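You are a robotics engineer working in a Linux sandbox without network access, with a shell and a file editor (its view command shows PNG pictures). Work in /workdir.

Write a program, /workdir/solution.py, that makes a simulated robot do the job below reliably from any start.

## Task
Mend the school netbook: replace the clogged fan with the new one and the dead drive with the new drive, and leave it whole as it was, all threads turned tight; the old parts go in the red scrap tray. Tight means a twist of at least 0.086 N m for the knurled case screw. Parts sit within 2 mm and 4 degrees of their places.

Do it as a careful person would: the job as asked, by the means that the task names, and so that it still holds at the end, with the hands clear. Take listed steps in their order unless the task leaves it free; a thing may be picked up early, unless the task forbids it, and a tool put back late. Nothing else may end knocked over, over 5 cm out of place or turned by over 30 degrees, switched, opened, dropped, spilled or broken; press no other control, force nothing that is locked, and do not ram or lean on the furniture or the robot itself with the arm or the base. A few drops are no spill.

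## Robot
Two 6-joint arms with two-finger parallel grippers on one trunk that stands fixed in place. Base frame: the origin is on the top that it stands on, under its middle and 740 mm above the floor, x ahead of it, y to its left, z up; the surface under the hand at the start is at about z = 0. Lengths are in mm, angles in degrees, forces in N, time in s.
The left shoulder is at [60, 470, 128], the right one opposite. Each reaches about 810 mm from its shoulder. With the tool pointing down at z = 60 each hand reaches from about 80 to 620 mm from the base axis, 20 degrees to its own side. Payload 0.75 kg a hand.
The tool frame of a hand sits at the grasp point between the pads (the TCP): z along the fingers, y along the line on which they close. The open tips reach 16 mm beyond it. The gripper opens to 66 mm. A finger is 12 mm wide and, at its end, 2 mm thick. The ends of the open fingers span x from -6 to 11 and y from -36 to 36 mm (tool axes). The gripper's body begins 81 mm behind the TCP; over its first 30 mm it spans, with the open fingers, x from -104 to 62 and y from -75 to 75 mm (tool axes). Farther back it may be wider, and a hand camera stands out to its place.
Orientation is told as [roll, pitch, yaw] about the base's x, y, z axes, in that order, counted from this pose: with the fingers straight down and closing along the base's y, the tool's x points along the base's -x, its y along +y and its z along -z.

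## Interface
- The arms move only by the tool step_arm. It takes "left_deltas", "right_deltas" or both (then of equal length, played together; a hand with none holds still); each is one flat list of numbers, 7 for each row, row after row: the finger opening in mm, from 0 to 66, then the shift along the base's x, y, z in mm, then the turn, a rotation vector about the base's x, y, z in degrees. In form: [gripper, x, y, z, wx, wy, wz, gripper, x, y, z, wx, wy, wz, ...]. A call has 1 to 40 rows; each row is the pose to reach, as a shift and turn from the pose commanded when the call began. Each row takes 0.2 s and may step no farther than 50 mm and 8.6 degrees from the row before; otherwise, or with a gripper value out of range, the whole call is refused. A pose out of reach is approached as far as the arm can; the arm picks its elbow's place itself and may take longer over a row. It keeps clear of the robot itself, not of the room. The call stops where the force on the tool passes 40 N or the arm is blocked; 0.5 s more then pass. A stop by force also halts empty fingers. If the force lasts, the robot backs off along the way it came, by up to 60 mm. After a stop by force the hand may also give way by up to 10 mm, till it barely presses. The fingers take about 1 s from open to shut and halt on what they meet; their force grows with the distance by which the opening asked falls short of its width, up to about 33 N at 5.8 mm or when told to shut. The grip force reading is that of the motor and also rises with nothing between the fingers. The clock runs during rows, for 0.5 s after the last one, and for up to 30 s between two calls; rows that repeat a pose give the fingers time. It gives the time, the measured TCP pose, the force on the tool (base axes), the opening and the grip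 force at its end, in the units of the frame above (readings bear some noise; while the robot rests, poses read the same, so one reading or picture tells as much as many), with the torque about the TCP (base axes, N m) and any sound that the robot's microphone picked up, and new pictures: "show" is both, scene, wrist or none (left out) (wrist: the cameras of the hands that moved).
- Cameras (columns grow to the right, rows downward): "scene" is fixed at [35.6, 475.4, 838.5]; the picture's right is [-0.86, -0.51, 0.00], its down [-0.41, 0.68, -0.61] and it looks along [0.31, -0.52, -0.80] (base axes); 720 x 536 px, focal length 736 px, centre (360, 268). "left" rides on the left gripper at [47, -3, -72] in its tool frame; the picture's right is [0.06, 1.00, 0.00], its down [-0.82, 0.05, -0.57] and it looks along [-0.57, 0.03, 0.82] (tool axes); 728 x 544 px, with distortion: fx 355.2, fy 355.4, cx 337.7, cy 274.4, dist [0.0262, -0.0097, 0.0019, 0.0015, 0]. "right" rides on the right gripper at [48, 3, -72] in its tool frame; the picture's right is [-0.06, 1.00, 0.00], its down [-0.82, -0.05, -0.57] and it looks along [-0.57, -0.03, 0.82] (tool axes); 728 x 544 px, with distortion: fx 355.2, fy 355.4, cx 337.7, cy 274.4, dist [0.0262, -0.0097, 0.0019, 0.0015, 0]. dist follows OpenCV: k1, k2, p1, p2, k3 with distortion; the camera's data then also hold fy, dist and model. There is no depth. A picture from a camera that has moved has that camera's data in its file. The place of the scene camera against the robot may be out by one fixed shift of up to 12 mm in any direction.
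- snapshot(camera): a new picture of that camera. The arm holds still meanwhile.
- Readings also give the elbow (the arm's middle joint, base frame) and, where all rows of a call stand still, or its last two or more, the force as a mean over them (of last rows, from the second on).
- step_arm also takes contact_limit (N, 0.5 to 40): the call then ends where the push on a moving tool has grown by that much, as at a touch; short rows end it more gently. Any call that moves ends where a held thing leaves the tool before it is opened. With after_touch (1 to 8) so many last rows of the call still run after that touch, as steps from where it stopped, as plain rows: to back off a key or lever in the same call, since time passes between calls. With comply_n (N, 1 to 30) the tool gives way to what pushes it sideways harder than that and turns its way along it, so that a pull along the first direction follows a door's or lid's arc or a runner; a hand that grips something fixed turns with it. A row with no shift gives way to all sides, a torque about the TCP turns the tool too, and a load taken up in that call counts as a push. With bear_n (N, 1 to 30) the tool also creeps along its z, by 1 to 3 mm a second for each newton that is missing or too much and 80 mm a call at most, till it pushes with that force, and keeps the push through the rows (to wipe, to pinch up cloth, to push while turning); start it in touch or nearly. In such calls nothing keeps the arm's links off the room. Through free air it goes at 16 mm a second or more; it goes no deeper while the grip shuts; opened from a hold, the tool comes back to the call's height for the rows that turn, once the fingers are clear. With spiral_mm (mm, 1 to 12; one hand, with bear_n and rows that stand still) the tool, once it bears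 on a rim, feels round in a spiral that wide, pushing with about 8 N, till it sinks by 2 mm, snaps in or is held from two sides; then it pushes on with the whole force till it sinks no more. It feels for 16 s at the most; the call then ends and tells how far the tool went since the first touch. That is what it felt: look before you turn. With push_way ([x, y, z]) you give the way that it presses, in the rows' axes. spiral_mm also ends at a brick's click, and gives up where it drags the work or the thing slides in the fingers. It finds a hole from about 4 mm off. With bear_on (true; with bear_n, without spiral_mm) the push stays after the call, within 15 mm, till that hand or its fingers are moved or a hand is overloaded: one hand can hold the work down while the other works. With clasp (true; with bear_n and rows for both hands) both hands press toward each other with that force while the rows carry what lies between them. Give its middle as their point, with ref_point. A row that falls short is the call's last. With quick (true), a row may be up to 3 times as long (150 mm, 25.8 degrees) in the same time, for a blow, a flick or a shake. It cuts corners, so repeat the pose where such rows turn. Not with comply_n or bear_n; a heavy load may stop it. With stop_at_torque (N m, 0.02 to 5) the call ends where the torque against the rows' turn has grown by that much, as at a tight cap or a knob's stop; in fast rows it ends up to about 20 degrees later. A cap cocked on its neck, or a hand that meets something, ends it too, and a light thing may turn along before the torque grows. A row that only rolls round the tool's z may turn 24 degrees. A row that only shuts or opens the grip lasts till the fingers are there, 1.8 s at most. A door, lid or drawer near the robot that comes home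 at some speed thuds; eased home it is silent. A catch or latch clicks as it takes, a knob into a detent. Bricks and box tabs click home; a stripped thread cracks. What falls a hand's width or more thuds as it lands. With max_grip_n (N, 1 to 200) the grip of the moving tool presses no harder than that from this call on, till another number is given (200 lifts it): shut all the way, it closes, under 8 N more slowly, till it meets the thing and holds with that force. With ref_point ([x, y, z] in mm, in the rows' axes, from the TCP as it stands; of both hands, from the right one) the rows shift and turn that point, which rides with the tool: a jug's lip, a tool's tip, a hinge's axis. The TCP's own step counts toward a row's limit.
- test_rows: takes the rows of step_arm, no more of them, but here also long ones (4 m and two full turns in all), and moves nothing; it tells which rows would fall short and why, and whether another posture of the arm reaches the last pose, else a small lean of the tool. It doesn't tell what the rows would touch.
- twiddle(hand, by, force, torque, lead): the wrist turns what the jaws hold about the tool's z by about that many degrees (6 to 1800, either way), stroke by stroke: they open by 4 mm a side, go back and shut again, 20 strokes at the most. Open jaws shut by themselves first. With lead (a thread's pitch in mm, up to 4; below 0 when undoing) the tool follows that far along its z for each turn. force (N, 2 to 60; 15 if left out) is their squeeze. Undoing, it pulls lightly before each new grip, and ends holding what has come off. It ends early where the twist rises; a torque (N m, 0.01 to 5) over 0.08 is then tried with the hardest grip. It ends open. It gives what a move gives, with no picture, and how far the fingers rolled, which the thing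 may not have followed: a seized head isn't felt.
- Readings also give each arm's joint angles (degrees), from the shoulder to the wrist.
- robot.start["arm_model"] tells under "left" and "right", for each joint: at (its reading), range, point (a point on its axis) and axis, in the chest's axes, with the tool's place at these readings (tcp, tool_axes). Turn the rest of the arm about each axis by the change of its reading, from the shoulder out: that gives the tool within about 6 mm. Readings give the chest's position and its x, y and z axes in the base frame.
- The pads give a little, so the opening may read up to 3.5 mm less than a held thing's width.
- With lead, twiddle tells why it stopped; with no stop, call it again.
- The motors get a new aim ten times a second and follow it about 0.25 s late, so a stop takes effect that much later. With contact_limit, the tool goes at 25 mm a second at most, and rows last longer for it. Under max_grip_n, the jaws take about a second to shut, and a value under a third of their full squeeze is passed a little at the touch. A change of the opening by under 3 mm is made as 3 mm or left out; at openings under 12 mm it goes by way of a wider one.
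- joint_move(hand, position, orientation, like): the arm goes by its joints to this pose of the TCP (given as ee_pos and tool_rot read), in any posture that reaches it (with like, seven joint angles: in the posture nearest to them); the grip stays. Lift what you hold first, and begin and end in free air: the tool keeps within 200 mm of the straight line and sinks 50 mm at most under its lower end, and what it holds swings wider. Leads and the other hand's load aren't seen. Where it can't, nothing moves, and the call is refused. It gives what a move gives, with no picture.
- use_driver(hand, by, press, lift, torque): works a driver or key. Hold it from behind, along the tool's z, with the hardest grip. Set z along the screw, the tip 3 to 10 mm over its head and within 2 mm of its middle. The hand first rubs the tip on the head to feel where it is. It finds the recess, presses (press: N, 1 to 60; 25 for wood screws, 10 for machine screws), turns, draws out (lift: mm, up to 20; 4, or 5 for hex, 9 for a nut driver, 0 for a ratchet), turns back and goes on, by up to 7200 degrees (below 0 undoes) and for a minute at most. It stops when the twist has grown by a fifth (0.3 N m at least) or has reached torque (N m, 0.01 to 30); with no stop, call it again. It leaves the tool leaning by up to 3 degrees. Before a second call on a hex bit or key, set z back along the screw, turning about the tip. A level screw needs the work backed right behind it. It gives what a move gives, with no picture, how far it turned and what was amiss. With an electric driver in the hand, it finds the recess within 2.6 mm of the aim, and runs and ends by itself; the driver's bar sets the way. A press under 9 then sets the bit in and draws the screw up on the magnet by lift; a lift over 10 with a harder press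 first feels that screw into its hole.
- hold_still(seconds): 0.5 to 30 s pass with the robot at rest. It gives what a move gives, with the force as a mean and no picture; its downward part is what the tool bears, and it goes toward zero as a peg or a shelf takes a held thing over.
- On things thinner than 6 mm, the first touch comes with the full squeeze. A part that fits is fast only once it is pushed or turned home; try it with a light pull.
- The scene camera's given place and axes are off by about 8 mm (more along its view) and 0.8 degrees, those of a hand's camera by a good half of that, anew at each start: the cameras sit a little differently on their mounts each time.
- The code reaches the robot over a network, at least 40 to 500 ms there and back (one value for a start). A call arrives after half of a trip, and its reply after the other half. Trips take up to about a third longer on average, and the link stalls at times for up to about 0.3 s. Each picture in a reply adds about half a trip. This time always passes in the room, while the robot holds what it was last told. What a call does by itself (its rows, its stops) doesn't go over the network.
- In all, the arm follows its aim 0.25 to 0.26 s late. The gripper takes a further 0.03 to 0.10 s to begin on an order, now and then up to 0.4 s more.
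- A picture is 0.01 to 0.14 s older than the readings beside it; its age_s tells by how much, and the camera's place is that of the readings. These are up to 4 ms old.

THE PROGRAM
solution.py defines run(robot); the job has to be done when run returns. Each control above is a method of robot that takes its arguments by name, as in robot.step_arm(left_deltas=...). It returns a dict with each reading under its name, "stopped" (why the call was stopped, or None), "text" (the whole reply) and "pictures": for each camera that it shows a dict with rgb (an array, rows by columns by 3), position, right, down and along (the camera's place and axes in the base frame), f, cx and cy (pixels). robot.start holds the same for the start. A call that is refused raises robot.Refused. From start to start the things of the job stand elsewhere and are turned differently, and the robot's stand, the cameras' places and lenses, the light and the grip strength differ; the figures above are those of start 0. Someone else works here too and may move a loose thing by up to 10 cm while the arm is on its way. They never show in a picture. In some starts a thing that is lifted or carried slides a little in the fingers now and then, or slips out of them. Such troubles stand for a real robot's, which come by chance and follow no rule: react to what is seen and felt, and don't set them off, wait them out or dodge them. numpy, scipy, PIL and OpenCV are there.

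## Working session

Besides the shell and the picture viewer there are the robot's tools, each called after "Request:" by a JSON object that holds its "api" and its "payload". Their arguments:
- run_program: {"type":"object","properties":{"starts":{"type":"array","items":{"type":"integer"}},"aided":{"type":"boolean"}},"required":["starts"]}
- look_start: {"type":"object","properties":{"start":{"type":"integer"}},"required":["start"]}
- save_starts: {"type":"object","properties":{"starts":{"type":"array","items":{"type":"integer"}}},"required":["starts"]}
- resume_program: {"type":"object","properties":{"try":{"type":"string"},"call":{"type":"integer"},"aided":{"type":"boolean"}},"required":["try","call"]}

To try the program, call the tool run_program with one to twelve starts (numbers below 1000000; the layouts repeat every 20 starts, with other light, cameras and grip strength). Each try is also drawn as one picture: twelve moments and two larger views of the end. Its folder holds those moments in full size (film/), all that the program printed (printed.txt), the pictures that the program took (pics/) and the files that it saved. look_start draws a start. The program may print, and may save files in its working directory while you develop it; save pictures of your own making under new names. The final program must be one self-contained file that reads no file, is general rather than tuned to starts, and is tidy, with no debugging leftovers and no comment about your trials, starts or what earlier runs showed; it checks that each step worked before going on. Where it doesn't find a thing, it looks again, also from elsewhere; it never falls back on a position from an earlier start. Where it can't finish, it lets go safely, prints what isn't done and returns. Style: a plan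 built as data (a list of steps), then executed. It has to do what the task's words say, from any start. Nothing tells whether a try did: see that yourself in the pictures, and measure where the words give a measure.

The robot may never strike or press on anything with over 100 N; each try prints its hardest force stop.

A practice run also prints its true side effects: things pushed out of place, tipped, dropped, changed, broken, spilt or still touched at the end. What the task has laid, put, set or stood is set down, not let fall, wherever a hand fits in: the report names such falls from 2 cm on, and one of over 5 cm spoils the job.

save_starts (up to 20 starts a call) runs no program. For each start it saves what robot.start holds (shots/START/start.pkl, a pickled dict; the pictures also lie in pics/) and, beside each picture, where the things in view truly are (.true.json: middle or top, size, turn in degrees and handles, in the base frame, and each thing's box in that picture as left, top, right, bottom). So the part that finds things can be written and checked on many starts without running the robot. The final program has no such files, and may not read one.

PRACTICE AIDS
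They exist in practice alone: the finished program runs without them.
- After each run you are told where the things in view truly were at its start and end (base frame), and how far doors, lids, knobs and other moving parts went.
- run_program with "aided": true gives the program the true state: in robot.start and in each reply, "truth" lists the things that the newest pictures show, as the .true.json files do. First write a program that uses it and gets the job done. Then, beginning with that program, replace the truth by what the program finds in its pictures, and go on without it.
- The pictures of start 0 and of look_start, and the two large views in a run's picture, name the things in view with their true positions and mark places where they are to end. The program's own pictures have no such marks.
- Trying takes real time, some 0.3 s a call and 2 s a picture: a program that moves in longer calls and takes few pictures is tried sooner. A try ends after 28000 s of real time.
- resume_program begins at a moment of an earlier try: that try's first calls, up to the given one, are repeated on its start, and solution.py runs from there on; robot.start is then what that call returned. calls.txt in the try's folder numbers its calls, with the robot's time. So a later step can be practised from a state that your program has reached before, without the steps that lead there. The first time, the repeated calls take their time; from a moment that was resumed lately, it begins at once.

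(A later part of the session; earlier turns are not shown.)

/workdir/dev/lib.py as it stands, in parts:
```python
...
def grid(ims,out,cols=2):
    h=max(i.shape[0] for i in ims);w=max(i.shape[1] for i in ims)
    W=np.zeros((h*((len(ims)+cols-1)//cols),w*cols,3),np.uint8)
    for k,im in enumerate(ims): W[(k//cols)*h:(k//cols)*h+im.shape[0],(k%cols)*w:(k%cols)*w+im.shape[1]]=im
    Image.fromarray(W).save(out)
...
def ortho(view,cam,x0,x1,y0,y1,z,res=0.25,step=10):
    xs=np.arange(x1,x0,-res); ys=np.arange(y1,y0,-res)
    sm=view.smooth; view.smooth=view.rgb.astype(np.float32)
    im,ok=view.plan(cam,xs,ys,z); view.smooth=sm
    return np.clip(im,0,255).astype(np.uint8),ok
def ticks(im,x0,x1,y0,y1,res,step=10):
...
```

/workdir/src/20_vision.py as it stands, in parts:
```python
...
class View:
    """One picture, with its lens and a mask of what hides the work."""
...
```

```bash
cd /workdir && cat dev/x0.py dev/x6.py mk.sh dev/lib.py dev/ba.py dev/m3.py dev/v1.py
```

```text
import pickle, time
np.set_printoptions(precision=2,suppress=True,linewidth=170)
class Rec:
    def __init__(s,r): s.r=r; s.start=r.start; s.Refused=r.Refused; s.log=[('start',{},r.start)]
    def __getattr__(s,n):
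        def f(**kw):
            rep=getattr(s.r,n)(**kw); s.log.append((n,kw,rep)); return rep
        return f
I4=np.eye(4)
BOARD=np.vstack([box(-154.5,144.2,-379.2,379.2,12,BLUE,.6,12),box(-147,137,-372,372,12,STRIPE,.1,10,10),
   *[ring(-90,y,22.1,r,k,.1,16) for y in(190.1,245.1) for r,k in((8.73,LIGHT),(3.72,DARK))],line((-109,42,21.7),(-109,-42,21.7),LIGHT,.3,5)])
COVER=np.vstack([box(-88.05,41.25,-118.05,118.05,50,GROOVE,.2,4,3,'nrl'),*[line((-62.5,24+4*k,50),(-43.5,24+4*k,50),GROOVE,.15,6) for k in range(13)]])
RIM=box(-88.3,41.5,-118.3,118.3,50,ANY,.6,4,3,'nrl')
BATT=box(42.9,82.15,-84.67,84.67,62.57,DARK,.2,4)
def oriented(p,yaw=0,lean=0):
    return pose(p,turn((lean,0,0))@turn((0,0,yaw))@DOWN)
def tipat(p,yaw=0,lean=0,x=3.5):
    return oriented(p,yaw,lean)@pose((-x,0,-TIP))
class X:
    def __init__(s,robot):
        s.robot=Rec(robot); s.H={n:Hand(s.robot,n) for n in('left','right')}; s.shots=[]
        N=[t for t in robot.start['truth'] if t['name']=='school netbook'][0]['centre']; s.N=np.array([N[0],N[1],0])
        s.model=[BOARD,COVER,BATT]; s.occ=[[-97,97,-130,130,12,49.5],[35,89,-94,94,32,61.5]]; s.extra=[]
        for n,h in s.H.items():
            h.arm.base=inv(flat(*N[:2])); v=View(robot.start['pictures'][n])
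            F=Fit(v,finger_outline(h.width),inv(h.mount),spread(4,.5,h.mount)); h.mount=inv(F.at); print('fingers',F.share)
            s.see(h,robot.start['pictures'][n])
    def see(s,h,pic,tag=''):
        v=View(pic); v.hidden=finger_mask(v,inv(h.mount),h.width)
        cam=h.at@h.mount; o=np.vstack(s.model); m=np.zeros(len(o),bool)
        for b in s.occ: m|=behind(cam[:3,3],o[:,:3],I4,b)
        if h.held is not None: m|=behind(cam[:3,3],o[:,:3],h.at@h.held[0],h.held[1])
        o=o[~m]; before=h.at
        F=Fit(v,o,inv(cam),carried(h.arm.doubt(h.angles)*2+spread(.3,.1),h.at))
        seen=inv(F.at)@inv(h.mount); A=adjoint(seen)
        if F.share>.5 and len(F.agreeing)>20: h.arm.learn(h.angles,seen,A.T@F.information@A)
        print(f'  see#{len(s.shots)} {tag} {h.name} share {F.share:.2f}/{F.shown} corr',difference(h.at,before),'tip',moved(h.at,[3.5,0,TIP]))
        s.shots.append(dict(pic={k:x for k,x in pic.items()},cam=h.at@h.mount,h=h.name,tag=tag,tool=h.at,mount=h.mount,width=h.width,share=F.share))
    def look(s,h,tag=''):
        s.see(h,s.robot.snapshot(camera=h.name)['pictures'][h.name],tag)
    def info(s,h,tag='',things=()):
        r=h.reply; tr=[(t['name'][:9],(np.array(t['centre'])-s.N).tolist(),t['yaw'],t['tilt']) for t in r.get('truth',[]) if 'centre' in t and any(k in t['name'] for k in things)]
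        for o in s.H.values(): o is h or o.read(r)
        print(f'[{len(s.robot.log)-1}] {tag} t={r["t"]} tip',moved(h.at,[3.5,0,TIP]),'F',h.force,'T',r[h.name+'_torque'],'w',h.width,r[h.name+'_gripper_force'],'stop',r['stopped'],{k:v for k,v in r.items() if not any(k.startswith(p) for p in('left','right','chest','truth','pictures','text','stopped')) and k!='t'} or '',*tr)
    def goto(s,h,goal,within=.6,look=True,tag='',**kw):
        h.move(goal,rest=2); e=h.miss(goal); n=len(s.robot.log)
        if look: s.look(h,tag)
        if within: ok=h.settle(goal,aside=within,height=max(1,within),**kw); print('  goto first',e[:3],'then',h.miss(goal),ok,len(s.robot.log)-n)
    def text(s,h):
        print('   TEXT',' | '.join(l for l in h.reply['text'].split('\n') if not l.startswith(('left_','right_','chest','t:','truth')))[:700])
    def pull(s,h,rise,things=(),forces=(4,7,10,13,16,19,22,25,28,32,36)):
        g=h.at
        for f in forces:
            h.exert((0,0,f),shifted(g,z=max(0,h.at[2,3]-g[2,3]))); s.info(h,f'pull {f} {-h.miss(g)}',things)
            if h.at[2,3]-g[2,3]>rise or h.reply['stopped']: break
        return g
    def save(s):
        pickle.dump(s.shots,open('shots.pkl','wb')); pickle.dump([(n,k,{a:b for a,b in r.items() if a!='pictures'}) for n,k,r in s.robot.log],open('log.pkl','wb'))
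def battery_out(x,L,R):
    L.move(oriented((-60,300,200)))
    x.goto(R,oriented((-40,-110,180),0),0); x.goto(R,oriented((20,-100,150),-60,10),0)
    x.goto(L,oriented((-30,180,160),45,-15),0); L.fingers(0)
    g=tipat((62,0,53.5),-90,6)
    x.goto(R,shifted(g,z=40),0); x.goto(R,shifted(g,z=13),.7)
    R.move(g,pace=3); R.settle(g); x.look(R,'at battery')
    hd=tipat((18,98,51),90,-22)
    x.goto(L,shifted(hd,y=40,z=50),0); x.goto(L,shifted(hd,z=10),1.5)
    L.move(shifted(hd,z=1),pace=3); x.info(L,'above')
    L.exert((0,0,-4)); x.info(L,'touch'); L.exert((0,0,-16)); x.info(L,'bear',['school'])
    R.relax(); R.fingers(0); x.info(R,'shut',['battery'])
    R.held=(inv(R.at),[30,95,-100,100,30,64]); x.model=[BOARD,COVER]; x.occ=x.occ[:1]
    g=x.pull(R,12,['battery','school'],(6,22,28)); x.look(R,'pulled')
    R.move(shifted(g,z=45)); x.look(R,'high')
    L.move(shifted(hd,z=20),shifted(hd,y=120,z=80)); x.info(L,'off',['school'])
    p=shifted(g,-152,-255,-20)
    x.goto(R,shifted(p,z=65),0,False); x.goto(R,shifted(p,z=8),1.5)
    R.move(shifted(p,z=-1),pace=2); x.info(R,'down',['battery']); R.relax()
    R.fingers(66); R.held=None; x.info(R,'open',['battery']); R.move(shifted(p,z=40)); x.look(R,'parked')
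def atroll(h,p,q6):
    g=tipat(p,0,0,0); q=h.arm.posture(g)
    return g@pose(matrix=turn((0,0,(q6-q[5])*h.arm.spin)))
def unscrew(x,h,n,test=False):
    y=103*h.side
    h.move(oriented((-68,y,130),0)); h.fingers(34); x.look(h,'over')
    h.roll(150-h.angles[5]*h.arm.spin)
    g=atroll(h,(-68,y,53.5),150*h.arm.spin)
    x.goto(h,shifted(g,z=14),.8,lean=.7,twist=5); x.goto(h,g,.6,lean=.6,twist=5); h.relax()
    for k in range(n):
        h.fingers(0); h.roll(-300,-.58)
        k in(0,6,7,8) and x.info(h,f'rolled {h.miss(g,(0,0,TIP))[:3]}',['screw','school'])
        if test and k==n-1:
            a=h.at; h.move(shifted(a,z=14),pace=2); x.info(h,'test',['screw','school']); x.look(h,'test'); h.move(shifted(a,z=4),pace=2); h.settle(shifted(a,z=4),lean=.7);h.move(a,pace=1); x.info(h,'back',['screw','school'])
        h.fingers(30); h.roll(300); x.look(h,'back'); g=shifted(g,z=.58*(k<8)); e=h.miss(g,(0,0,TIP)); n0=len(x.robot.log)
        h.settle(g,(0,0,TIP),lean=.8,aside=.9,height=1.5,twist=5); print('   drift',e,len(x.robot.log)-n0)
        if len(x.robot.log)>n0: h.relax()
    h.move(shifted(g,z=30),pace=5); x.look(h,'up'); h.move(oriented((-68,y*1.3,140),0)); x.look(h,'away'); h.move(oriented((-60,y*2.8,170),0))
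def cover_off(x,L):
    L.fingers(36); g=tipat((-23.5,0,53),90,-8)
    x.goto(L,shifted(g,y=60,z=70),0); x.goto(L,shifted(g,z=14),.7); x.goto(L,g,.7); L.relax(); L.fingers(0); x.info(L,'shut',['cover'])
    g=x.pull(L,8,['cover','school','screw'],(2,3,4,6,8,10))
    if L.at[2,3]<g[2,3]+8 or [t for t in L.reply['truth'] if 'cover' in t['name']][0]['tilt']>2: raise Trouble('stuck')
    x.model=[BOARD]; L.held=(inv(g),[-90,43,-120,120,45,65]); x.look(L,'lifted')
    L.move(shifted(g,z=18),pace=4); x.info(L,'up',['cover','screw','school']); x.look(L,'up'); x.robot.snapshot(camera='scene')
    p=shifted(g,-206,250,-47)
    L.move(shifted(g,0,250,18),pace=15); x.look(L); L.move(shifted(p,z=45),pace=15); x.goto(L,shifted(p,z=12),1.5); x.info(L,'low',['cover','screw'])
    L.move(shifted(p,z=0),pace=2); L.exert((0,0,-2)); x.info(L,'down',['cover','screw']); L.relax(); L.fingers(40); L.held=None; L.move(shifted(p,z=50),pace=8); x.look(L,'parked'); x.info(L,'off',['cover','screw'])
    L.move(shifted(p,z=150)); x.look(L,'parked'); L.fingers(66)
def run(robot):
    x=X(robot); L,R=x.H['left'],x.H['right']
    try:
        battery_out(x,L,R)
        unscrew(x,R,9); unscrew(x,L,9)
        cover_off(x,L)
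        x.robot.snapshot(camera='scene')
        for p,y,l in(((-20,100,150),0,0),((-20,60,110),45,-5),((-25,60,90),90,-5),((0,0,110),90,-15),((30,60,120),0,-10),((-25,40,100),-60,-5)): x.goto(L,oriented(p,y,l),0,tag='inside')
        L.move(oriented((-60,300,200)))
        for p,y,l in(((0,-60,150),0,0),((0,-50,100),0,0),((-25,-45,90),-90,0),((20,-30,110),-45,5),((-20,-40,110),90,0),((60,-20,110),-90,8),((60,-60,110),0,0),((-60,-60,110),130,0)): x.goto(R,oriented(p,y,l),0,tag='inside')
        x.info(R,'end',['']) 
    finally:
        x.save()
#!/bin/bash
cd /workdir; cat src/10_geom.py src/20_vision.py src/30_model.py src/40_arm.py dev/x0.py $1 > solution.py; python3 -c "import ast;ast.parse(open('solution.py').read())"
import glob, json, pickle, sys, os
from PIL import Image
def _load(names):
    for f in sorted(glob.glob('/workdir/src/*.py')):
        if any(os.path.basename(f).startswith(n) for n in names): exec(compile(open(f).read(),f,'exec'),globals())
_load(os.environ.get('PARTS','10,20,30').split(','))
def loadpic(path):
    d=json.load(open(path[:-4]+'.json')); d['rgb']=np.array(Image.open(path).convert('RGB')); return d
def overlay(view,items,scale=2):
    im=cv2.resize(view.rgb,None,fx=scale,fy=scale,interpolation=cv2.INTER_CUBIC).copy()
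    for outline,at,good in items:
        loc=moved(at,outline[:,:3]); px=(view.project(loc)+0.5)*scale-0.5
        g=np.zeros(len(outline),bool)
        if good is not None: g[good]=True
        for p,ok,z in zip(px,g,loc[:,2]):
            if z>10: cv2.circle(im,(int(round(p[0]*16)),int(round(p[1]*16))),20,(0,255,0) if ok else (255,0,255),-1,cv2.LINE_AA,4)
    return im
def grid(ims,out,cols=2):
    h=max(i.shape[0] for i in ims);w=max(i.shape[1] for i in ims)
    W=np.zeros((h*((len(ims)+cols-1)//cols),w*cols,3),np.uint8)
    for k,im in enumerate(ims): W[(k//cols)*h:(k//cols)*h+im.shape[0],(k%cols)*w:(k%cols)*w+im.shape[1]]=im
    Image.fromarray(W).save(out)
def darkmask(view):
    g=cv2.GaussianBlur(view.rgb.max(-1),(0,0),1.5); m=(g<62).astype(np.uint8)
    m=cv2.morphologyEx(m,cv2.MORPH_OPEN,np.ones((5,5),np.uint8))
    n,lab=cv2.connectedComponents(m); keep=set(lab[-2,:])|set(lab[280:,1])|set(lab[280:,-2]); keep.discard(0)
    return cv2.dilate(np.isin(lab,list(keep)).astype(np.uint8),np.ones((7,7),np.uint8))
def ortho(view,cam,x0,x1,y0,y1,z,res=0.25,step=10):
    xs=np.arange(x1,x0,-res); ys=np.arange(y1,y0,-res)
    sm=view.smooth; view.smooth=view.rgb.astype(np.float32)
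    im,ok=view.plan(cam,xs,ys,z); view.smooth=sm
    return np.clip(im,0,255).astype(np.uint8),ok
def ticks(im,x0,x1,y0,y1,res,step=10):
    im=np.ascontiguousarray(im)
    for x in np.arange(np.ceil(x0/step)*step,x1,step):
        r=int(round((x1-x)/res)); cv2.putText(im,f'{x:.0f}',(8,r+4),0,0.38,(255,255,0),1)
        for y in np.arange(np.ceil(y0/step)*step,y1,step):
            c=int(round((y1-y)/res)); cv2.drawMarker(im,(c,r),(255,0,255),cv2.MARKER_CROSS,5)
    for y in np.arange(np.ceil(y0/step)*step,y1,step):
        c=int(round((y1-y)/res)); cv2.putText(im,f'{y:.0f}',(c-12,12),0,0.38,(255,255,0),1)
    return im
np.set_printoptions(precision=2,suppress=True,linewidth=170)
from lib import *
def reading(r,h): return pose(r[h+'_ee_pos'],Rotation.from_euler('xyz',r[h+'_tool_rot'],degrees=True).as_matrix()@DOWN)
NOM=pickle.load(open('/workdir/dev/fing.pkl','rb'))[0]
def adjust(shots,model,P,prior,iters=4,verbose=True):
    """shots: dicts with view, at, occ(fn), state; model(P,shot)->outline. Joint refinement of P and poses."""
    names=list(prior); P0=dict(P)
    for it in range(iters):
        H=np.diag([1/prior[n]**2 for n in names]); g=np.array([(P0[n]-P[n])/prior[n]**2 for n in names]); allr=[]
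        for s in shots:
            o=model(P,s); keep=~s['occ'](inv(s['at'])[:3,3],o[:,:3]); o=o[keep]
            F=Fit(s['view'],o,s['at'],spread(3,1,inv(s['at'])),coarse=False); s['at']=F.at; s['fit']=F; s['o']=o
            idx,off,J,dev,_=matches(s['view'],o,F.at,4 if it<2 else 3)
            if len(idx)<30: continue
            D=[]
            for n in names:
                Q=dict(P);Q[n]+=1e-3; o2=model(Q,s)[keep]
                D.append(((o2[idx,:3]-o[idx,:3])/1e-3*J[:,:3]).sum(1))
            D=np.array(D).T; w=1/(1+(off/dev/(4 if it<2 else 2))**2)**2/dev**2/5
            A=J.T@(w[:,None]*J)+1e-4*np.eye(6); B=J.T@(w[:,None]*D); Ai=np.linalg.inv(A)
            H+=D.T@(w[:,None]*D)-B.T@Ai@B; g+=D.T@(w*off)-B.T@Ai@(J.T@(w*off)); allr.append(off)
        d=np.linalg.solve(H,g)
        for n,x in zip(names,d): P[n]+=x
        if verbose: print(it,'med',np.median(np.abs(np.concatenate(allr))).round(3),'step',np.abs(d).max().round(2))
    sd=np.sqrt(np.diag(np.linalg.inv(H)))
    print(' '.join(f'{n}={P[n]:.2f}({x:.2f})' for n,x in zip(names,sd)))
    return P
def seg(a,b,kind,slack,n): 
    return line(a,b,kind,slack,np.linalg.norm(np.subtract(b,a))/(n+.5))
def rect(x0,x1,y0,y1,z,kind,slack,nx,ny,corner=1,sides='nrfl'):
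    ends = {"n": ((x0, y1 - corner), (x0, y0 + corner),ny), "r": ((x0 + corner, y0), (x1 - corner, y0),nx),
            "f": ((x1, y0 + corner), (x1, y1 - corner),ny), "l": ((x1 - corner, y1), (x0 + corner, y1),nx)}
    return np.vstack([seg((*ends[s][0], z), (*ends[s][1], z), kind, slack, ends[s][2]) for s in sides])
from ba import *
P=dict(bx0=-155,bx1=145,by=380,bz=12,sx0=-146,sx1=136,sy=371,gx0=-87.7,gx1=40.5,gy=117.9,gz=51,vy=23.5,vp=4,vx0=-65.5,vx1=-40.5,lx0=44,lx1=84,ly=85,lz=62,hx=-90,hy0=190,hy1=245,hz=22,hr=9,hr2=4,sr=8,sz=61,sx=-68,ssy=103,
 fx=65,fy=-204,fr=16,fr2=7,fz=30,fx0=25,fy0=-226,fy1=-182,dx0=27,dy0=-338,dy1=-266,dz=28,bx_0=76,bx_1=89,by_0=-332,by_1=-272,tx=55,ty=80,tz=34,ftx=76,fty=112,ftr=6,ftz=53,kx0=7,kx1=14.5,cx=-110,cy=45,cz=22)
def model(P,s=None):
    p=type('p',(),P)
    return np.vstack([rect(p.bx0,p.bx1,-p.by,p.by,p.bz,BLUE,.5,30,76),rect(p.sx0,p.sx1,-p.sy,p.sy,p.bz,STRIPE,.1,30,76,10),
     rect(p.gx0,p.gx1,-p.gy,p.gy,p.gz,GROOVE,.2,30,56,3,'nrl'),seg((p.gx1,-115,p.gz),(p.gx1,-98,p.gz),GROOVE,.2,5),seg((p.gx1,98,p.gz),(p.gx1,115,p.gz),GROOVE,.2,5),
     *[seg((p.vx0+3,p.vy+p.vp*k,p.gz),(p.vx1-3,p.vy+p.vp*k,p.gz),GROOVE,.1,3) for k in range(13)],
     rect(p.lx0,p.lx1,-p.ly,p.ly,p.lz,DARK,.1,12,44),
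     *[ring(p.hx,y,p.hz,r,k,.1,16) for y in(p.hy0,p.hy1) for r,k in((p.hr,LIGHT),(p.hr2,DARK))],
     ring(p.sx,p.ssy,p.sz,p.sr,LIGHT,.2),ring(p.sx,-p.ssy,p.sz,p.sr,LIGHT,.2),
     ring(p.fx,p.fy,p.fz,p.fr,DARK,.1),ring(p.fx,p.fy,p.fz,p.fr2,LIGHT,.3),rect(p.fx-p.fx0,p.fx+p.fx0,p.fy0,p.fy1,p.fz,LIGHT,.1,10,10,4),
     rect(65-p.dx0,65+p.dx0,p.dy0,p.dy1,p.dz,LIGHT,.3,10,14,3),rect(p.bx_0,p.bx_1,p.by_0,p.by_1,p.dz,BLUE,.1,4,14),
     rect(45-p.tx,45+p.tx,260-p.ty,260+p.ty,p.tz,RED,1,10,14,10),
     seg((p.cx,p.cy-3,p.cz),(p.cx,3-p.cy,p.cz),LIGHT,.2,16),
     rect(-100,100,-133,133,45,LIGHT,4,12,16,15)])
I=np.eye(4)
def occ(eye,pts):
    m=np.zeros(len(pts),bool)
    for b in([-97,97,-130,130,12,50],[35,89,-94,94,32,61.5],[-31,-15,-55,55,50,61],[-77,-59,94,112,51,60],[-77,-59,-112,-94,51,60],[40,90,-226,-174,20,29.5],[38,92,-338,-266,20,27.5]): m|=behind(eye,pts,I,b)
    return m|(behind(eye,pts,I,[-10,100,180,340,12,34])&(pts[:,2]<30))
if __name__=='__main__':
    shots=[];mounts={}
    for st in (1,3,8):
        L=pickle.load(open(f'runs/003_start{st}/log.pkl','rb')); N=[t for t in L[0][2]['truth'] if t['name']=='school netbook'][0]['centre']; W=flat(*N[:2])
        for i,(nm,kw,r) in enumerate(L):
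            if nm!='snapshot': last=r; continue
            h=kw['camera']; v=View(r['pictures'][h]); w=last[h+'_width']
            if (st,h) not in mounts:
                F=Fit(v,finger_outline(w),inv(NOM[h]),spread(4,.5,NOM[h])); mounts[st,h]=inv(F.at); print(st,h,F.share,to_twist(inv(NOM[h])@inv(F.at)),np.sqrt(np.diag(F.cov)))
            v.hidden=finger_mask(v,inv(mounts[st,h]),w)
            g=inv(reading(last,h)@mounts[st,h])@W; o=model(P); o=o[~occ(inv(g)[:3,3],o[:,:3])]
            F=Fit(v,o,g,spread(8,3,inv(g)))
            shots.append(dict(st=st,h=h,i=i,view=v,at=F.at,occ=occ,read={k:x for k,x in last.items() if k not in('truth','pictures')},W=W,share=F.share))
    print(np.array([s['share'] for s in shots]))
    good=[s for s in shots if s['share']>.55]
    prior={n:1.5 for n in P}; prior.update(bz=.01,bx0=.4,bx1=.4,by=.4,sx=.02,ssy=.02,sz=.3,fx=.02,vp=.05,fz=.2,dz=.2,lz=.3)
    adjust(good,model,P,prior,5)
    pickle.dump((P,mounts,[{k:x for k,x in s.items() if k in('st','h','i','at','read','W')}|{'cov':s['fit'].cov,'share':s['fit'].share} for s in good]),open('dev/m3.pkl','wb'))
    print(np.array([s['fit'].share for s in good]))
    grid([overlay(s['view'],[(s['o'],s['at'],s['fit'].agreeing)],1)//(1+s['view'].hidden[...,None]) for s in (good[3],good[20],good[47],good[100])],'v/a.png')
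from lib import *
run=sys.argv[1]; S=pickle.load(open(f'runs/{run}/shots.pkl','rb'))
if len(sys.argv)==2:
    for i,s in enumerate(S): print(i,s['h'][0],s['tag'],s['tool'][:3,3].round(),round(heading(s['tool']@pose(matrix=DOWN))),end=' | ')
else:
    ims=[]
    for i in map(int,sys.argv[2:]):
        im=np.ascontiguousarray(S[i]['pic']['rgb'][::-1,::-1,:3]); cv2.putText(im,f"{i} {S[i]['tag']}",(5,15),0,.5,(255,255,0)); ims.append(im)
    grid(ims,'v/a.png',2)
```

```bash
cd /workdir && python3 dev/v1.py 010_start3 && python3 dev/v1.py 010_start3 51 52 53 54 57 58
```

```text
0 l  [ -2. 153. 231.] -1 | 1 r  [   3. -181.  231.] 6 | 2 r  [ -41. -109.  177.] 0 | 3 r  [  20. -101.  149.] -60 | 4 l  [-29. 180. 157.] 44 | 5 r  [ 62.  -3. 105.] -90 | 6 r  [64. -4. 83.] -90 | 7 r at battery [61. -5. 67.] -90 | 8 l  [ 17. 148. 110.] 90 | 9 l  [ 18. 107.  72.] 90 | 10 r pulled [64. -3. 74.] -91 | 11 r high [ 60.  -8. 108.] -90 | 12 r  [ -90. -260.   55.] -90 | 13 r parked [ -89. -260.   86.] -90 | 14 r over [ -69. -104.  128.] 0 | 15 r  [ -70. -104.   82.] -92 | 16 r  [ -67. -101.   70.] -91 | 17 r back [ -68. -103.   69.] -90 | 18 r back [ -68. -103.   69.] -90 | 19 r back [ -68. -105.   68.] -91 | 20 r back [-67. -99.  75.] -90 | 21 r back [ -66. -103.   72.] -91 | 22 r back [ -68. -104.   71.] -91 | 23 r back [ -67. -103.   72.] -91 | 24 r back [ -67. -103.   73.] -91 | 25 r back [ -68. -103.   73.] -92 | 26 r up [ -67. -103.  103.] -91 | 27 r away [ -68. -135.  141.] 0 | 28 l over [-66. 100. 126.] 0 | 29 l  [-68. 103.  77.] 146 | 30 l  [-67. 102.  69.] 146 | 31 l back [-68. 103.  70.] 146 | 32 l back [-67. 103.  71.] 146 | 33 l back [-69. 102.  71.] 146 | 34 l back [-67. 104.  73.] 146 | 35 l back [-67. 103.  72.] 147 | 36 l back [-68. 104.  74.] 146 | 37 l back [-68. 103.  74.]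 146 | 38 l back [-68. 104.  71.] 146 | 39 l back [-69. 104.  72.] 146 | 40 l up [-68. 103. 105.] 146 | 41 l away [-69. 135. 141.] 0 | 42 l  [-24.  66. 135.] 90 | 43 l  [-23.   5.  78.] 90 | 44 l  [-24.   6.  66.] 90 | 45 l lifted [-23.   3.  76.] 90 | 46 l up [-22.   5.  87.] 90 | 47 l  [-22. 255.  87.] 90 | 48 l  [-230.  254.   32.] 90 | 49 l parked [-230.  256.   71.] 90 | 50 l parked [-230.  256.  171.] 91 | 51 l inside [-20.  99. 148.] 0 | 52 l inside [-19.  59. 108.] 45 | 53 l inside [-27.  61.  85.] 90 | 54 l inside [ -1.  -0. 106.] 90 | 55 l inside [ 31.  60. 122.] 0 | 56 l inside [-24.  43.  96.] -60 | 57 r inside [ -0. -58. 148.] 0 | 58 r inside [  2. -48.  98.] 0 | 59 r inside [-26. -47.  83.] -90 | 60 r inside [ 17. -33. 105.] -45 | 61 r inside [-21. -42. 110.] 90 | 62 r inside [ 61. -19. 109.] -90 | 63 r inside [ 62. -58. 108.] 0 | 64 r inside [-60. -60. 111.] 130 | 
```

View /workdir/v/a.png

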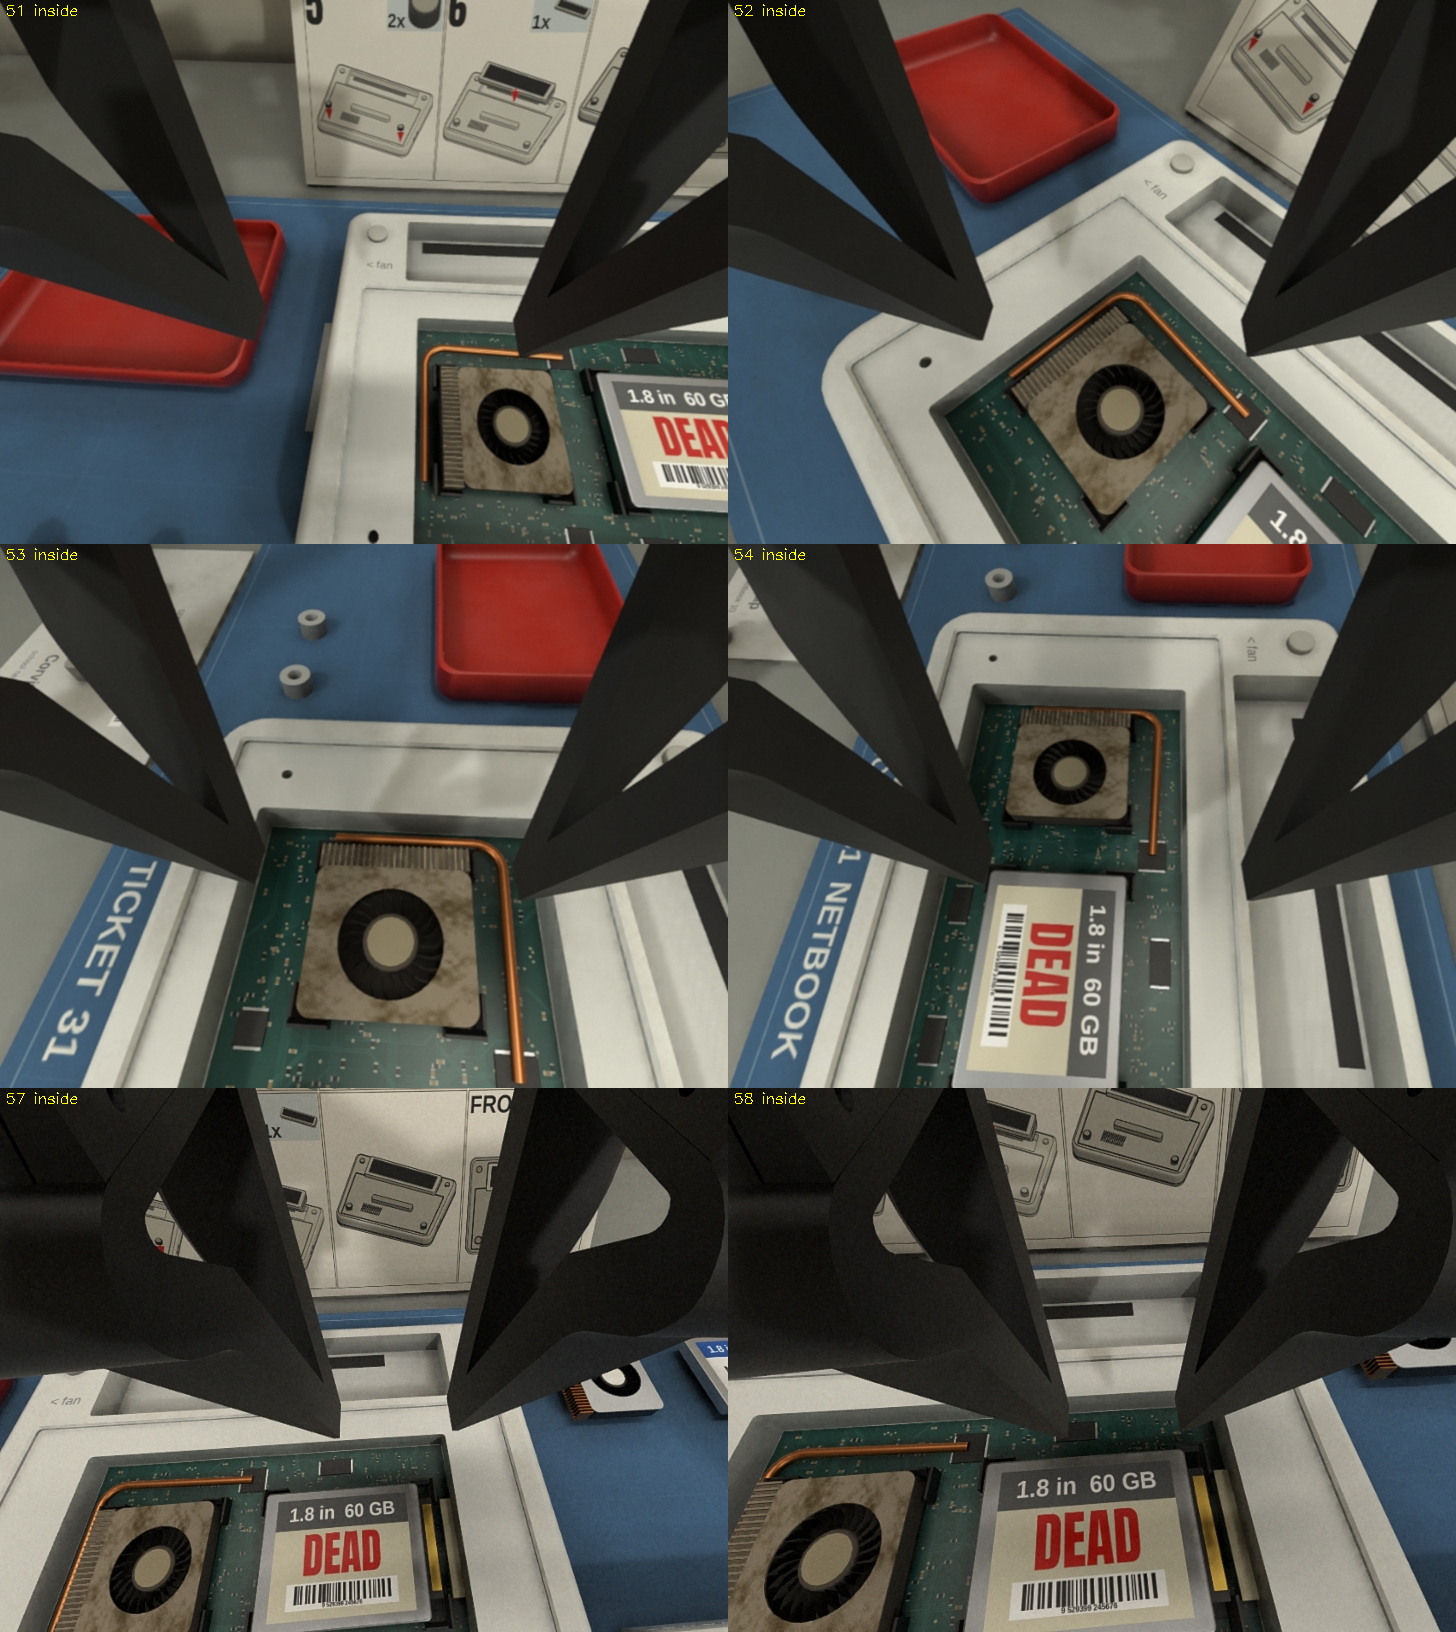

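```bash
cd /workdir && cat > dev/o1.py <<'E'
from lib import *
run=sys.argv[1]; S=pickle.load(open(f'runs/{run}/shots.pkl','rb'))
x0,x1,y0,y1,z,res=map(float,sys.argv[2].split(','))
ims=[]
for i in map(int,sys.argv[3:]):
    s=S[i]; v=View(s['pic']); im,ok=ortho(v,s['cam'],x0,x1,y0,y1,z,res); im[~ok]=0
    im=ticks(im,x0,x1,y0,y1,res); cv2.putText(im,str(i),(40,40),0,.7,(0,255,255)); ims.append(im)
grid(ims,'v/a.png',int(os.environ.get('C',1)))
E
python3 dev/o1.py 010_start3 -100,100,-135,135,47,0.25 54 61
```

```text
(no output)
```

View /workdir/v/a.png

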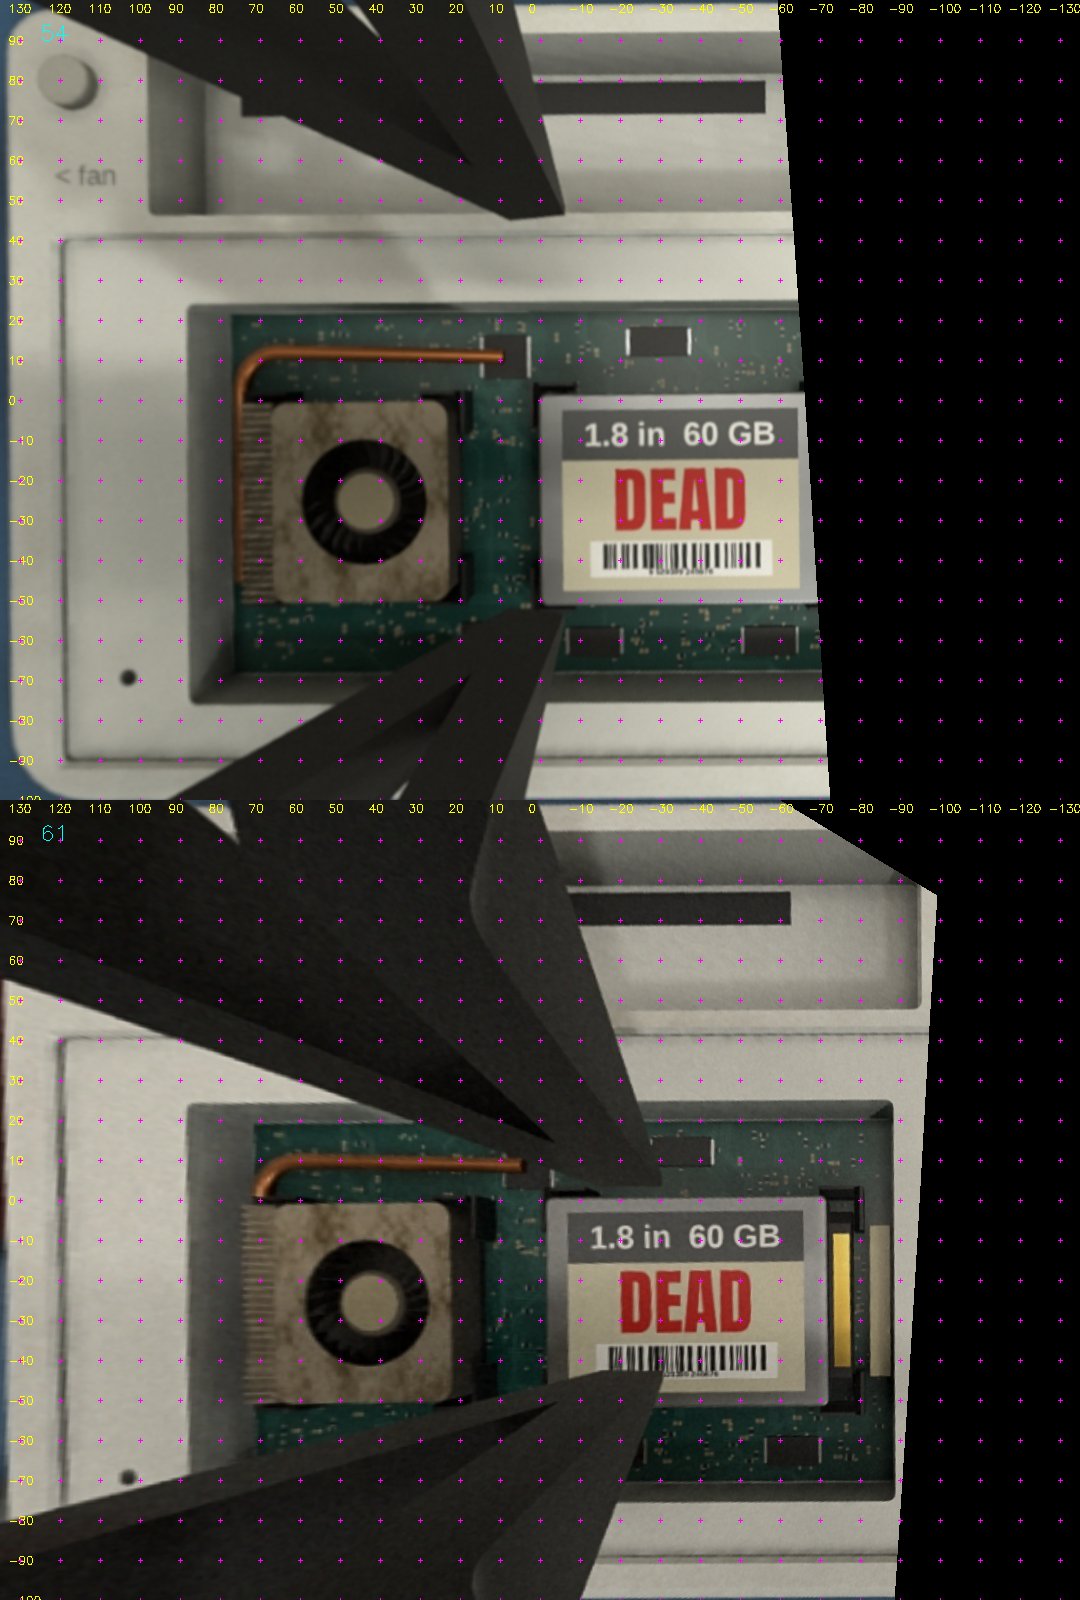

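```bash
cd /workdir && python3 dev/v1.py 010_start3 55 56 59 60 62 64
```

```text
(no output)
```

View /workdir/v/a.png

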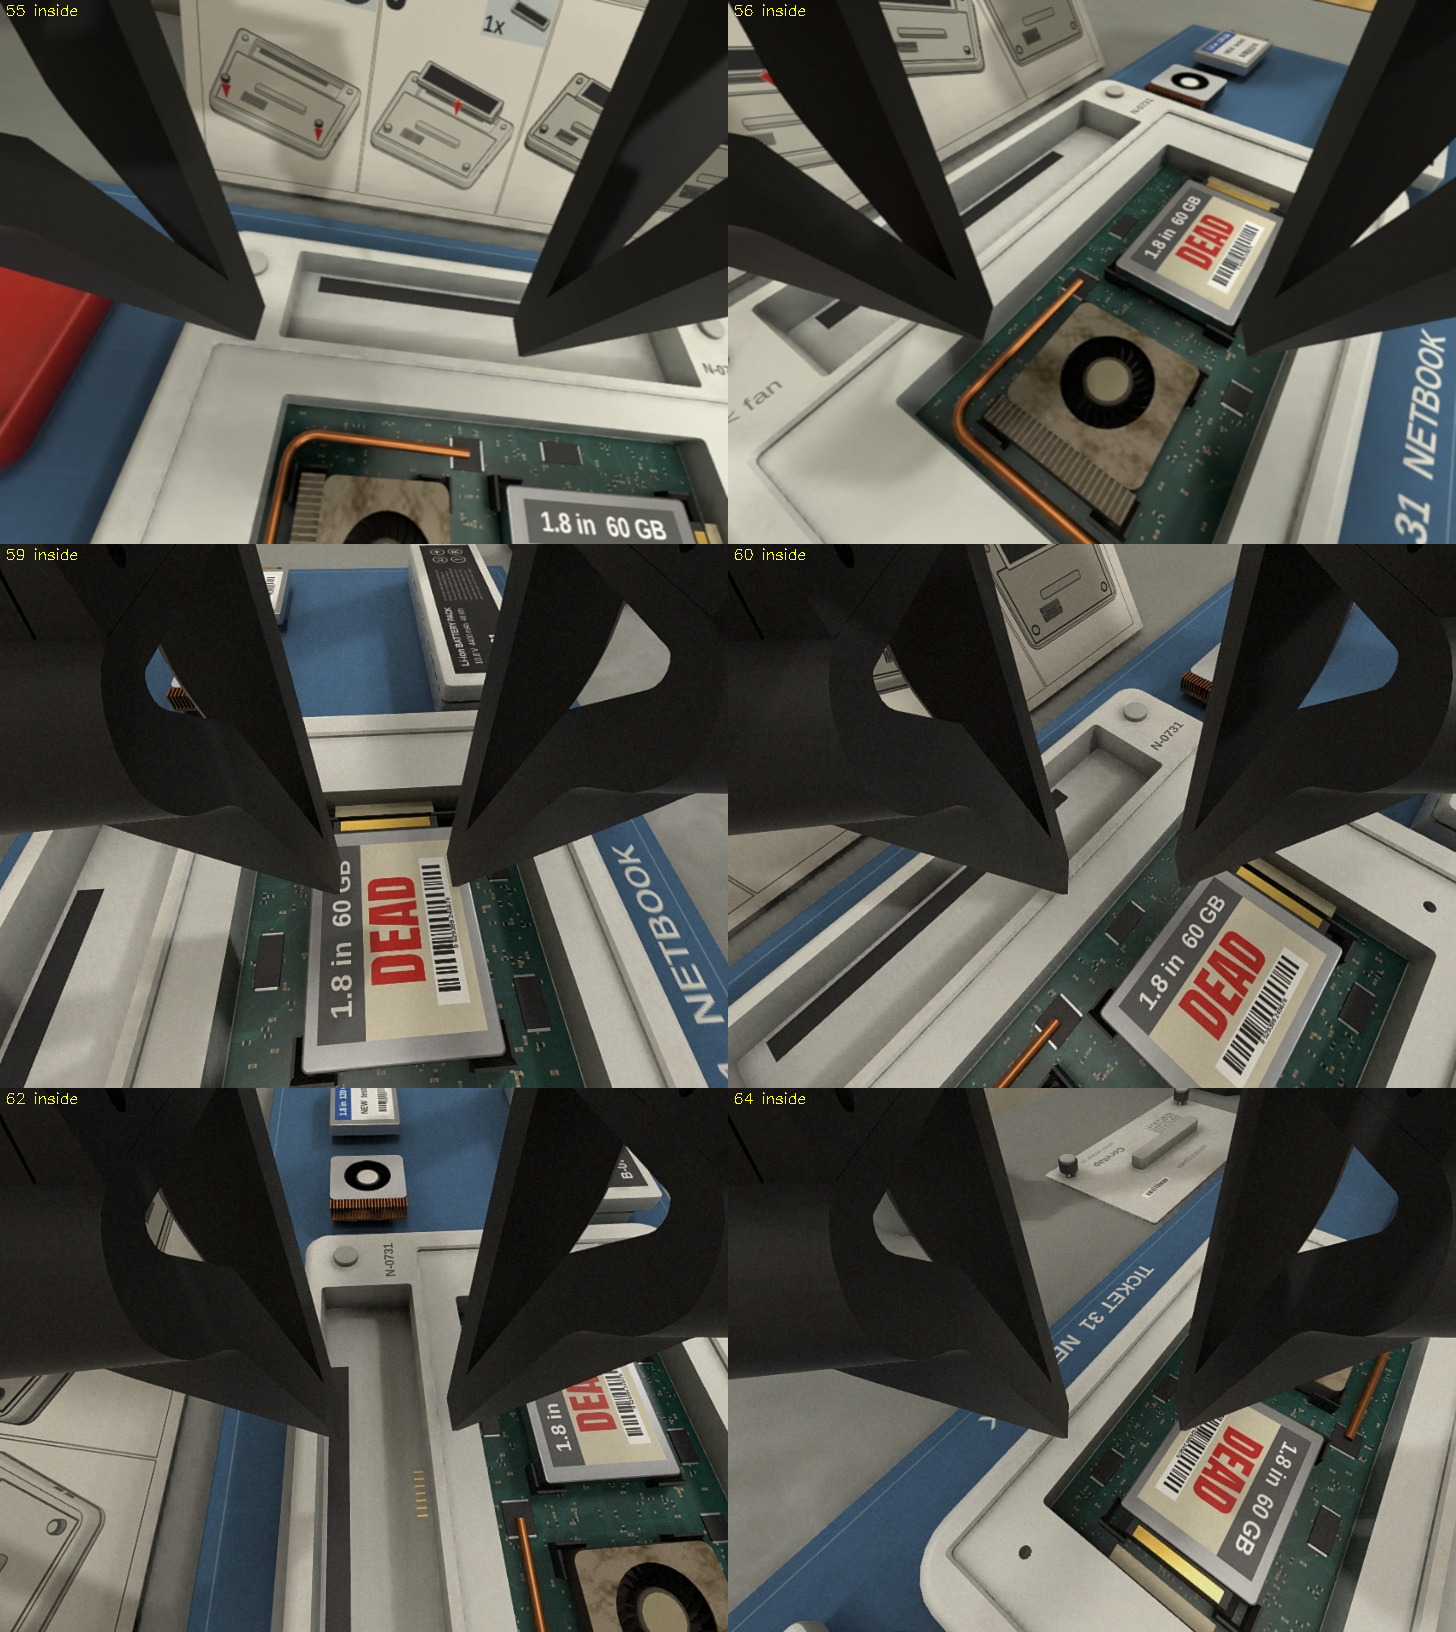

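```bash
cd /workdir && python3 - <<'E'
import pickle,numpy as np
L=pickle.load(open('runs/010_start3/log.pkl','rb'))
seen={}
for n,k,r in L:
    for t in r.get('truth',[]): seen.setdefault(t['name'],[t,t])[1]=t
for k,(a,b) in seen.items():
    print({x:y for x,y in a.items() if x not in('box','boxes')}); print('    ->',b.get('centre'),b.get('yaw'),b.get('tilt'))
E
python3 dev/v1.py 010_start3 10 11 12 13 45 50
```

```text
{'name': 'new fan', 'centre': [410.0, -245.0, 25.0], 'size': [52.0, 50.0, 10.0], 'yaw': -90.0, 'tilt': 0, 'foot_top_z': [20.0, 30.0]}
    -> [410.0, -245.0, 25.0] -90.0 0
{'name': 'new drive', 'centre': [410.0, -350.0, 24.0], 'size': [78.0, 54.0, 8.0], 'yaw': -90.0, 'tilt': 0, 'foot_top_z': [20.0, 28.0]}
    -> [410.0, -350.0, 24.0] -90.0 0
{'name': 'service cover', 'centre': [321.0, -45.0, 54.0], 'size': [235.0, 128.0, 14.0], 'yaw': -90.0, 'tilt': 0, 'foot_top_z': [47.0, 61.0]}
    -> [114.0, 209.0, 7.0] -90.0 0
{'name': 'knurled case screw', 'centre': [277.0, 58.0, 52.0], 'size': [18.0, 18.0, 19.0], 'yaw': -90.0, 'tilt': 0, 'foot_top_z': [42.0, 61.0]}
    -> [70.0, 105.0, 10.0] 72.0 0
{'name': 'long-life battery', 'centre': [407.0, -45.0, 47.0], 'size': [189.0, 54.0, 30.0], 'yaw': -90.0, 'tilt': 0, 'foot_top_z': [32.0, 62.0]}
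    -> [257.0, -299.0, 27.0] -90.0 0
{'name': 'clogged fan', 'centre': [320.0, 5.0, 41.0], 'size': [52.0, 50.0, 10.0], 'yaw': -90.0, 'tilt': 0, 'foot_top_z': [36.0, 46.0]}
    -> [319.0, 4.0, 41.0] -89.0 0
{'name': 'scrap tray', 'top': [390.0, 215.0, 16.0], 'size': [154.0, 104.0], 'yaw': -90.0}
    -> None -90.0 None
{'name': 'red scrap tray', 'centre': [390.0, 215.0, 23.0], 'size': [160.0, 110.0, 22.0], 'yaw': -90.0, 'tilt': 0, 'foot_top_z': [12.0, 34.0]}
    -> [390.0, 215.0, 23.0] -90.0 0
{'name': 'school netbook', 'centre': [345.0, -45.0, 33.0], 'size': [266.0, 200.0, 41.0], 'yaw': -90.0, 'tilt': 0, 'foot_top_z': [12.0, 53.0]}
    -> [345.0, -45.0, 33.0] -90.0 0
{'name': 'blue work board', 'centre': [340.0, -45.0, 11.0], 'size': [760.0, 300.0, 22.0], 'yaw': -90.0, 'tilt': 0, 'foot_top_z': [0.0, 22.0]}
    -> [340.0, -45.0, 11.0] -90.0 0
{'name': 'netbook leaflet', 'centre': [610.0, -70.0, 133.0], 'size': [420.0, 193.0, 265.0], 'yaw': -90.0, 'tilt': 0, 'foot_top_z': [0.0, 265.0]}
    -> [610.0, -70.0, 133.0] -90.0 0
{'name': 'dead drive', 'centre': [320.0, -84.0, 40.0], 'size': [78.0, 54.0, 8.0], 'yaw': -89.0, 'tilt': 0, 'foot_top_z': [36.0, 44.0]}
    -> [320.0, -84.0, 40.0] -89.0 0
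```

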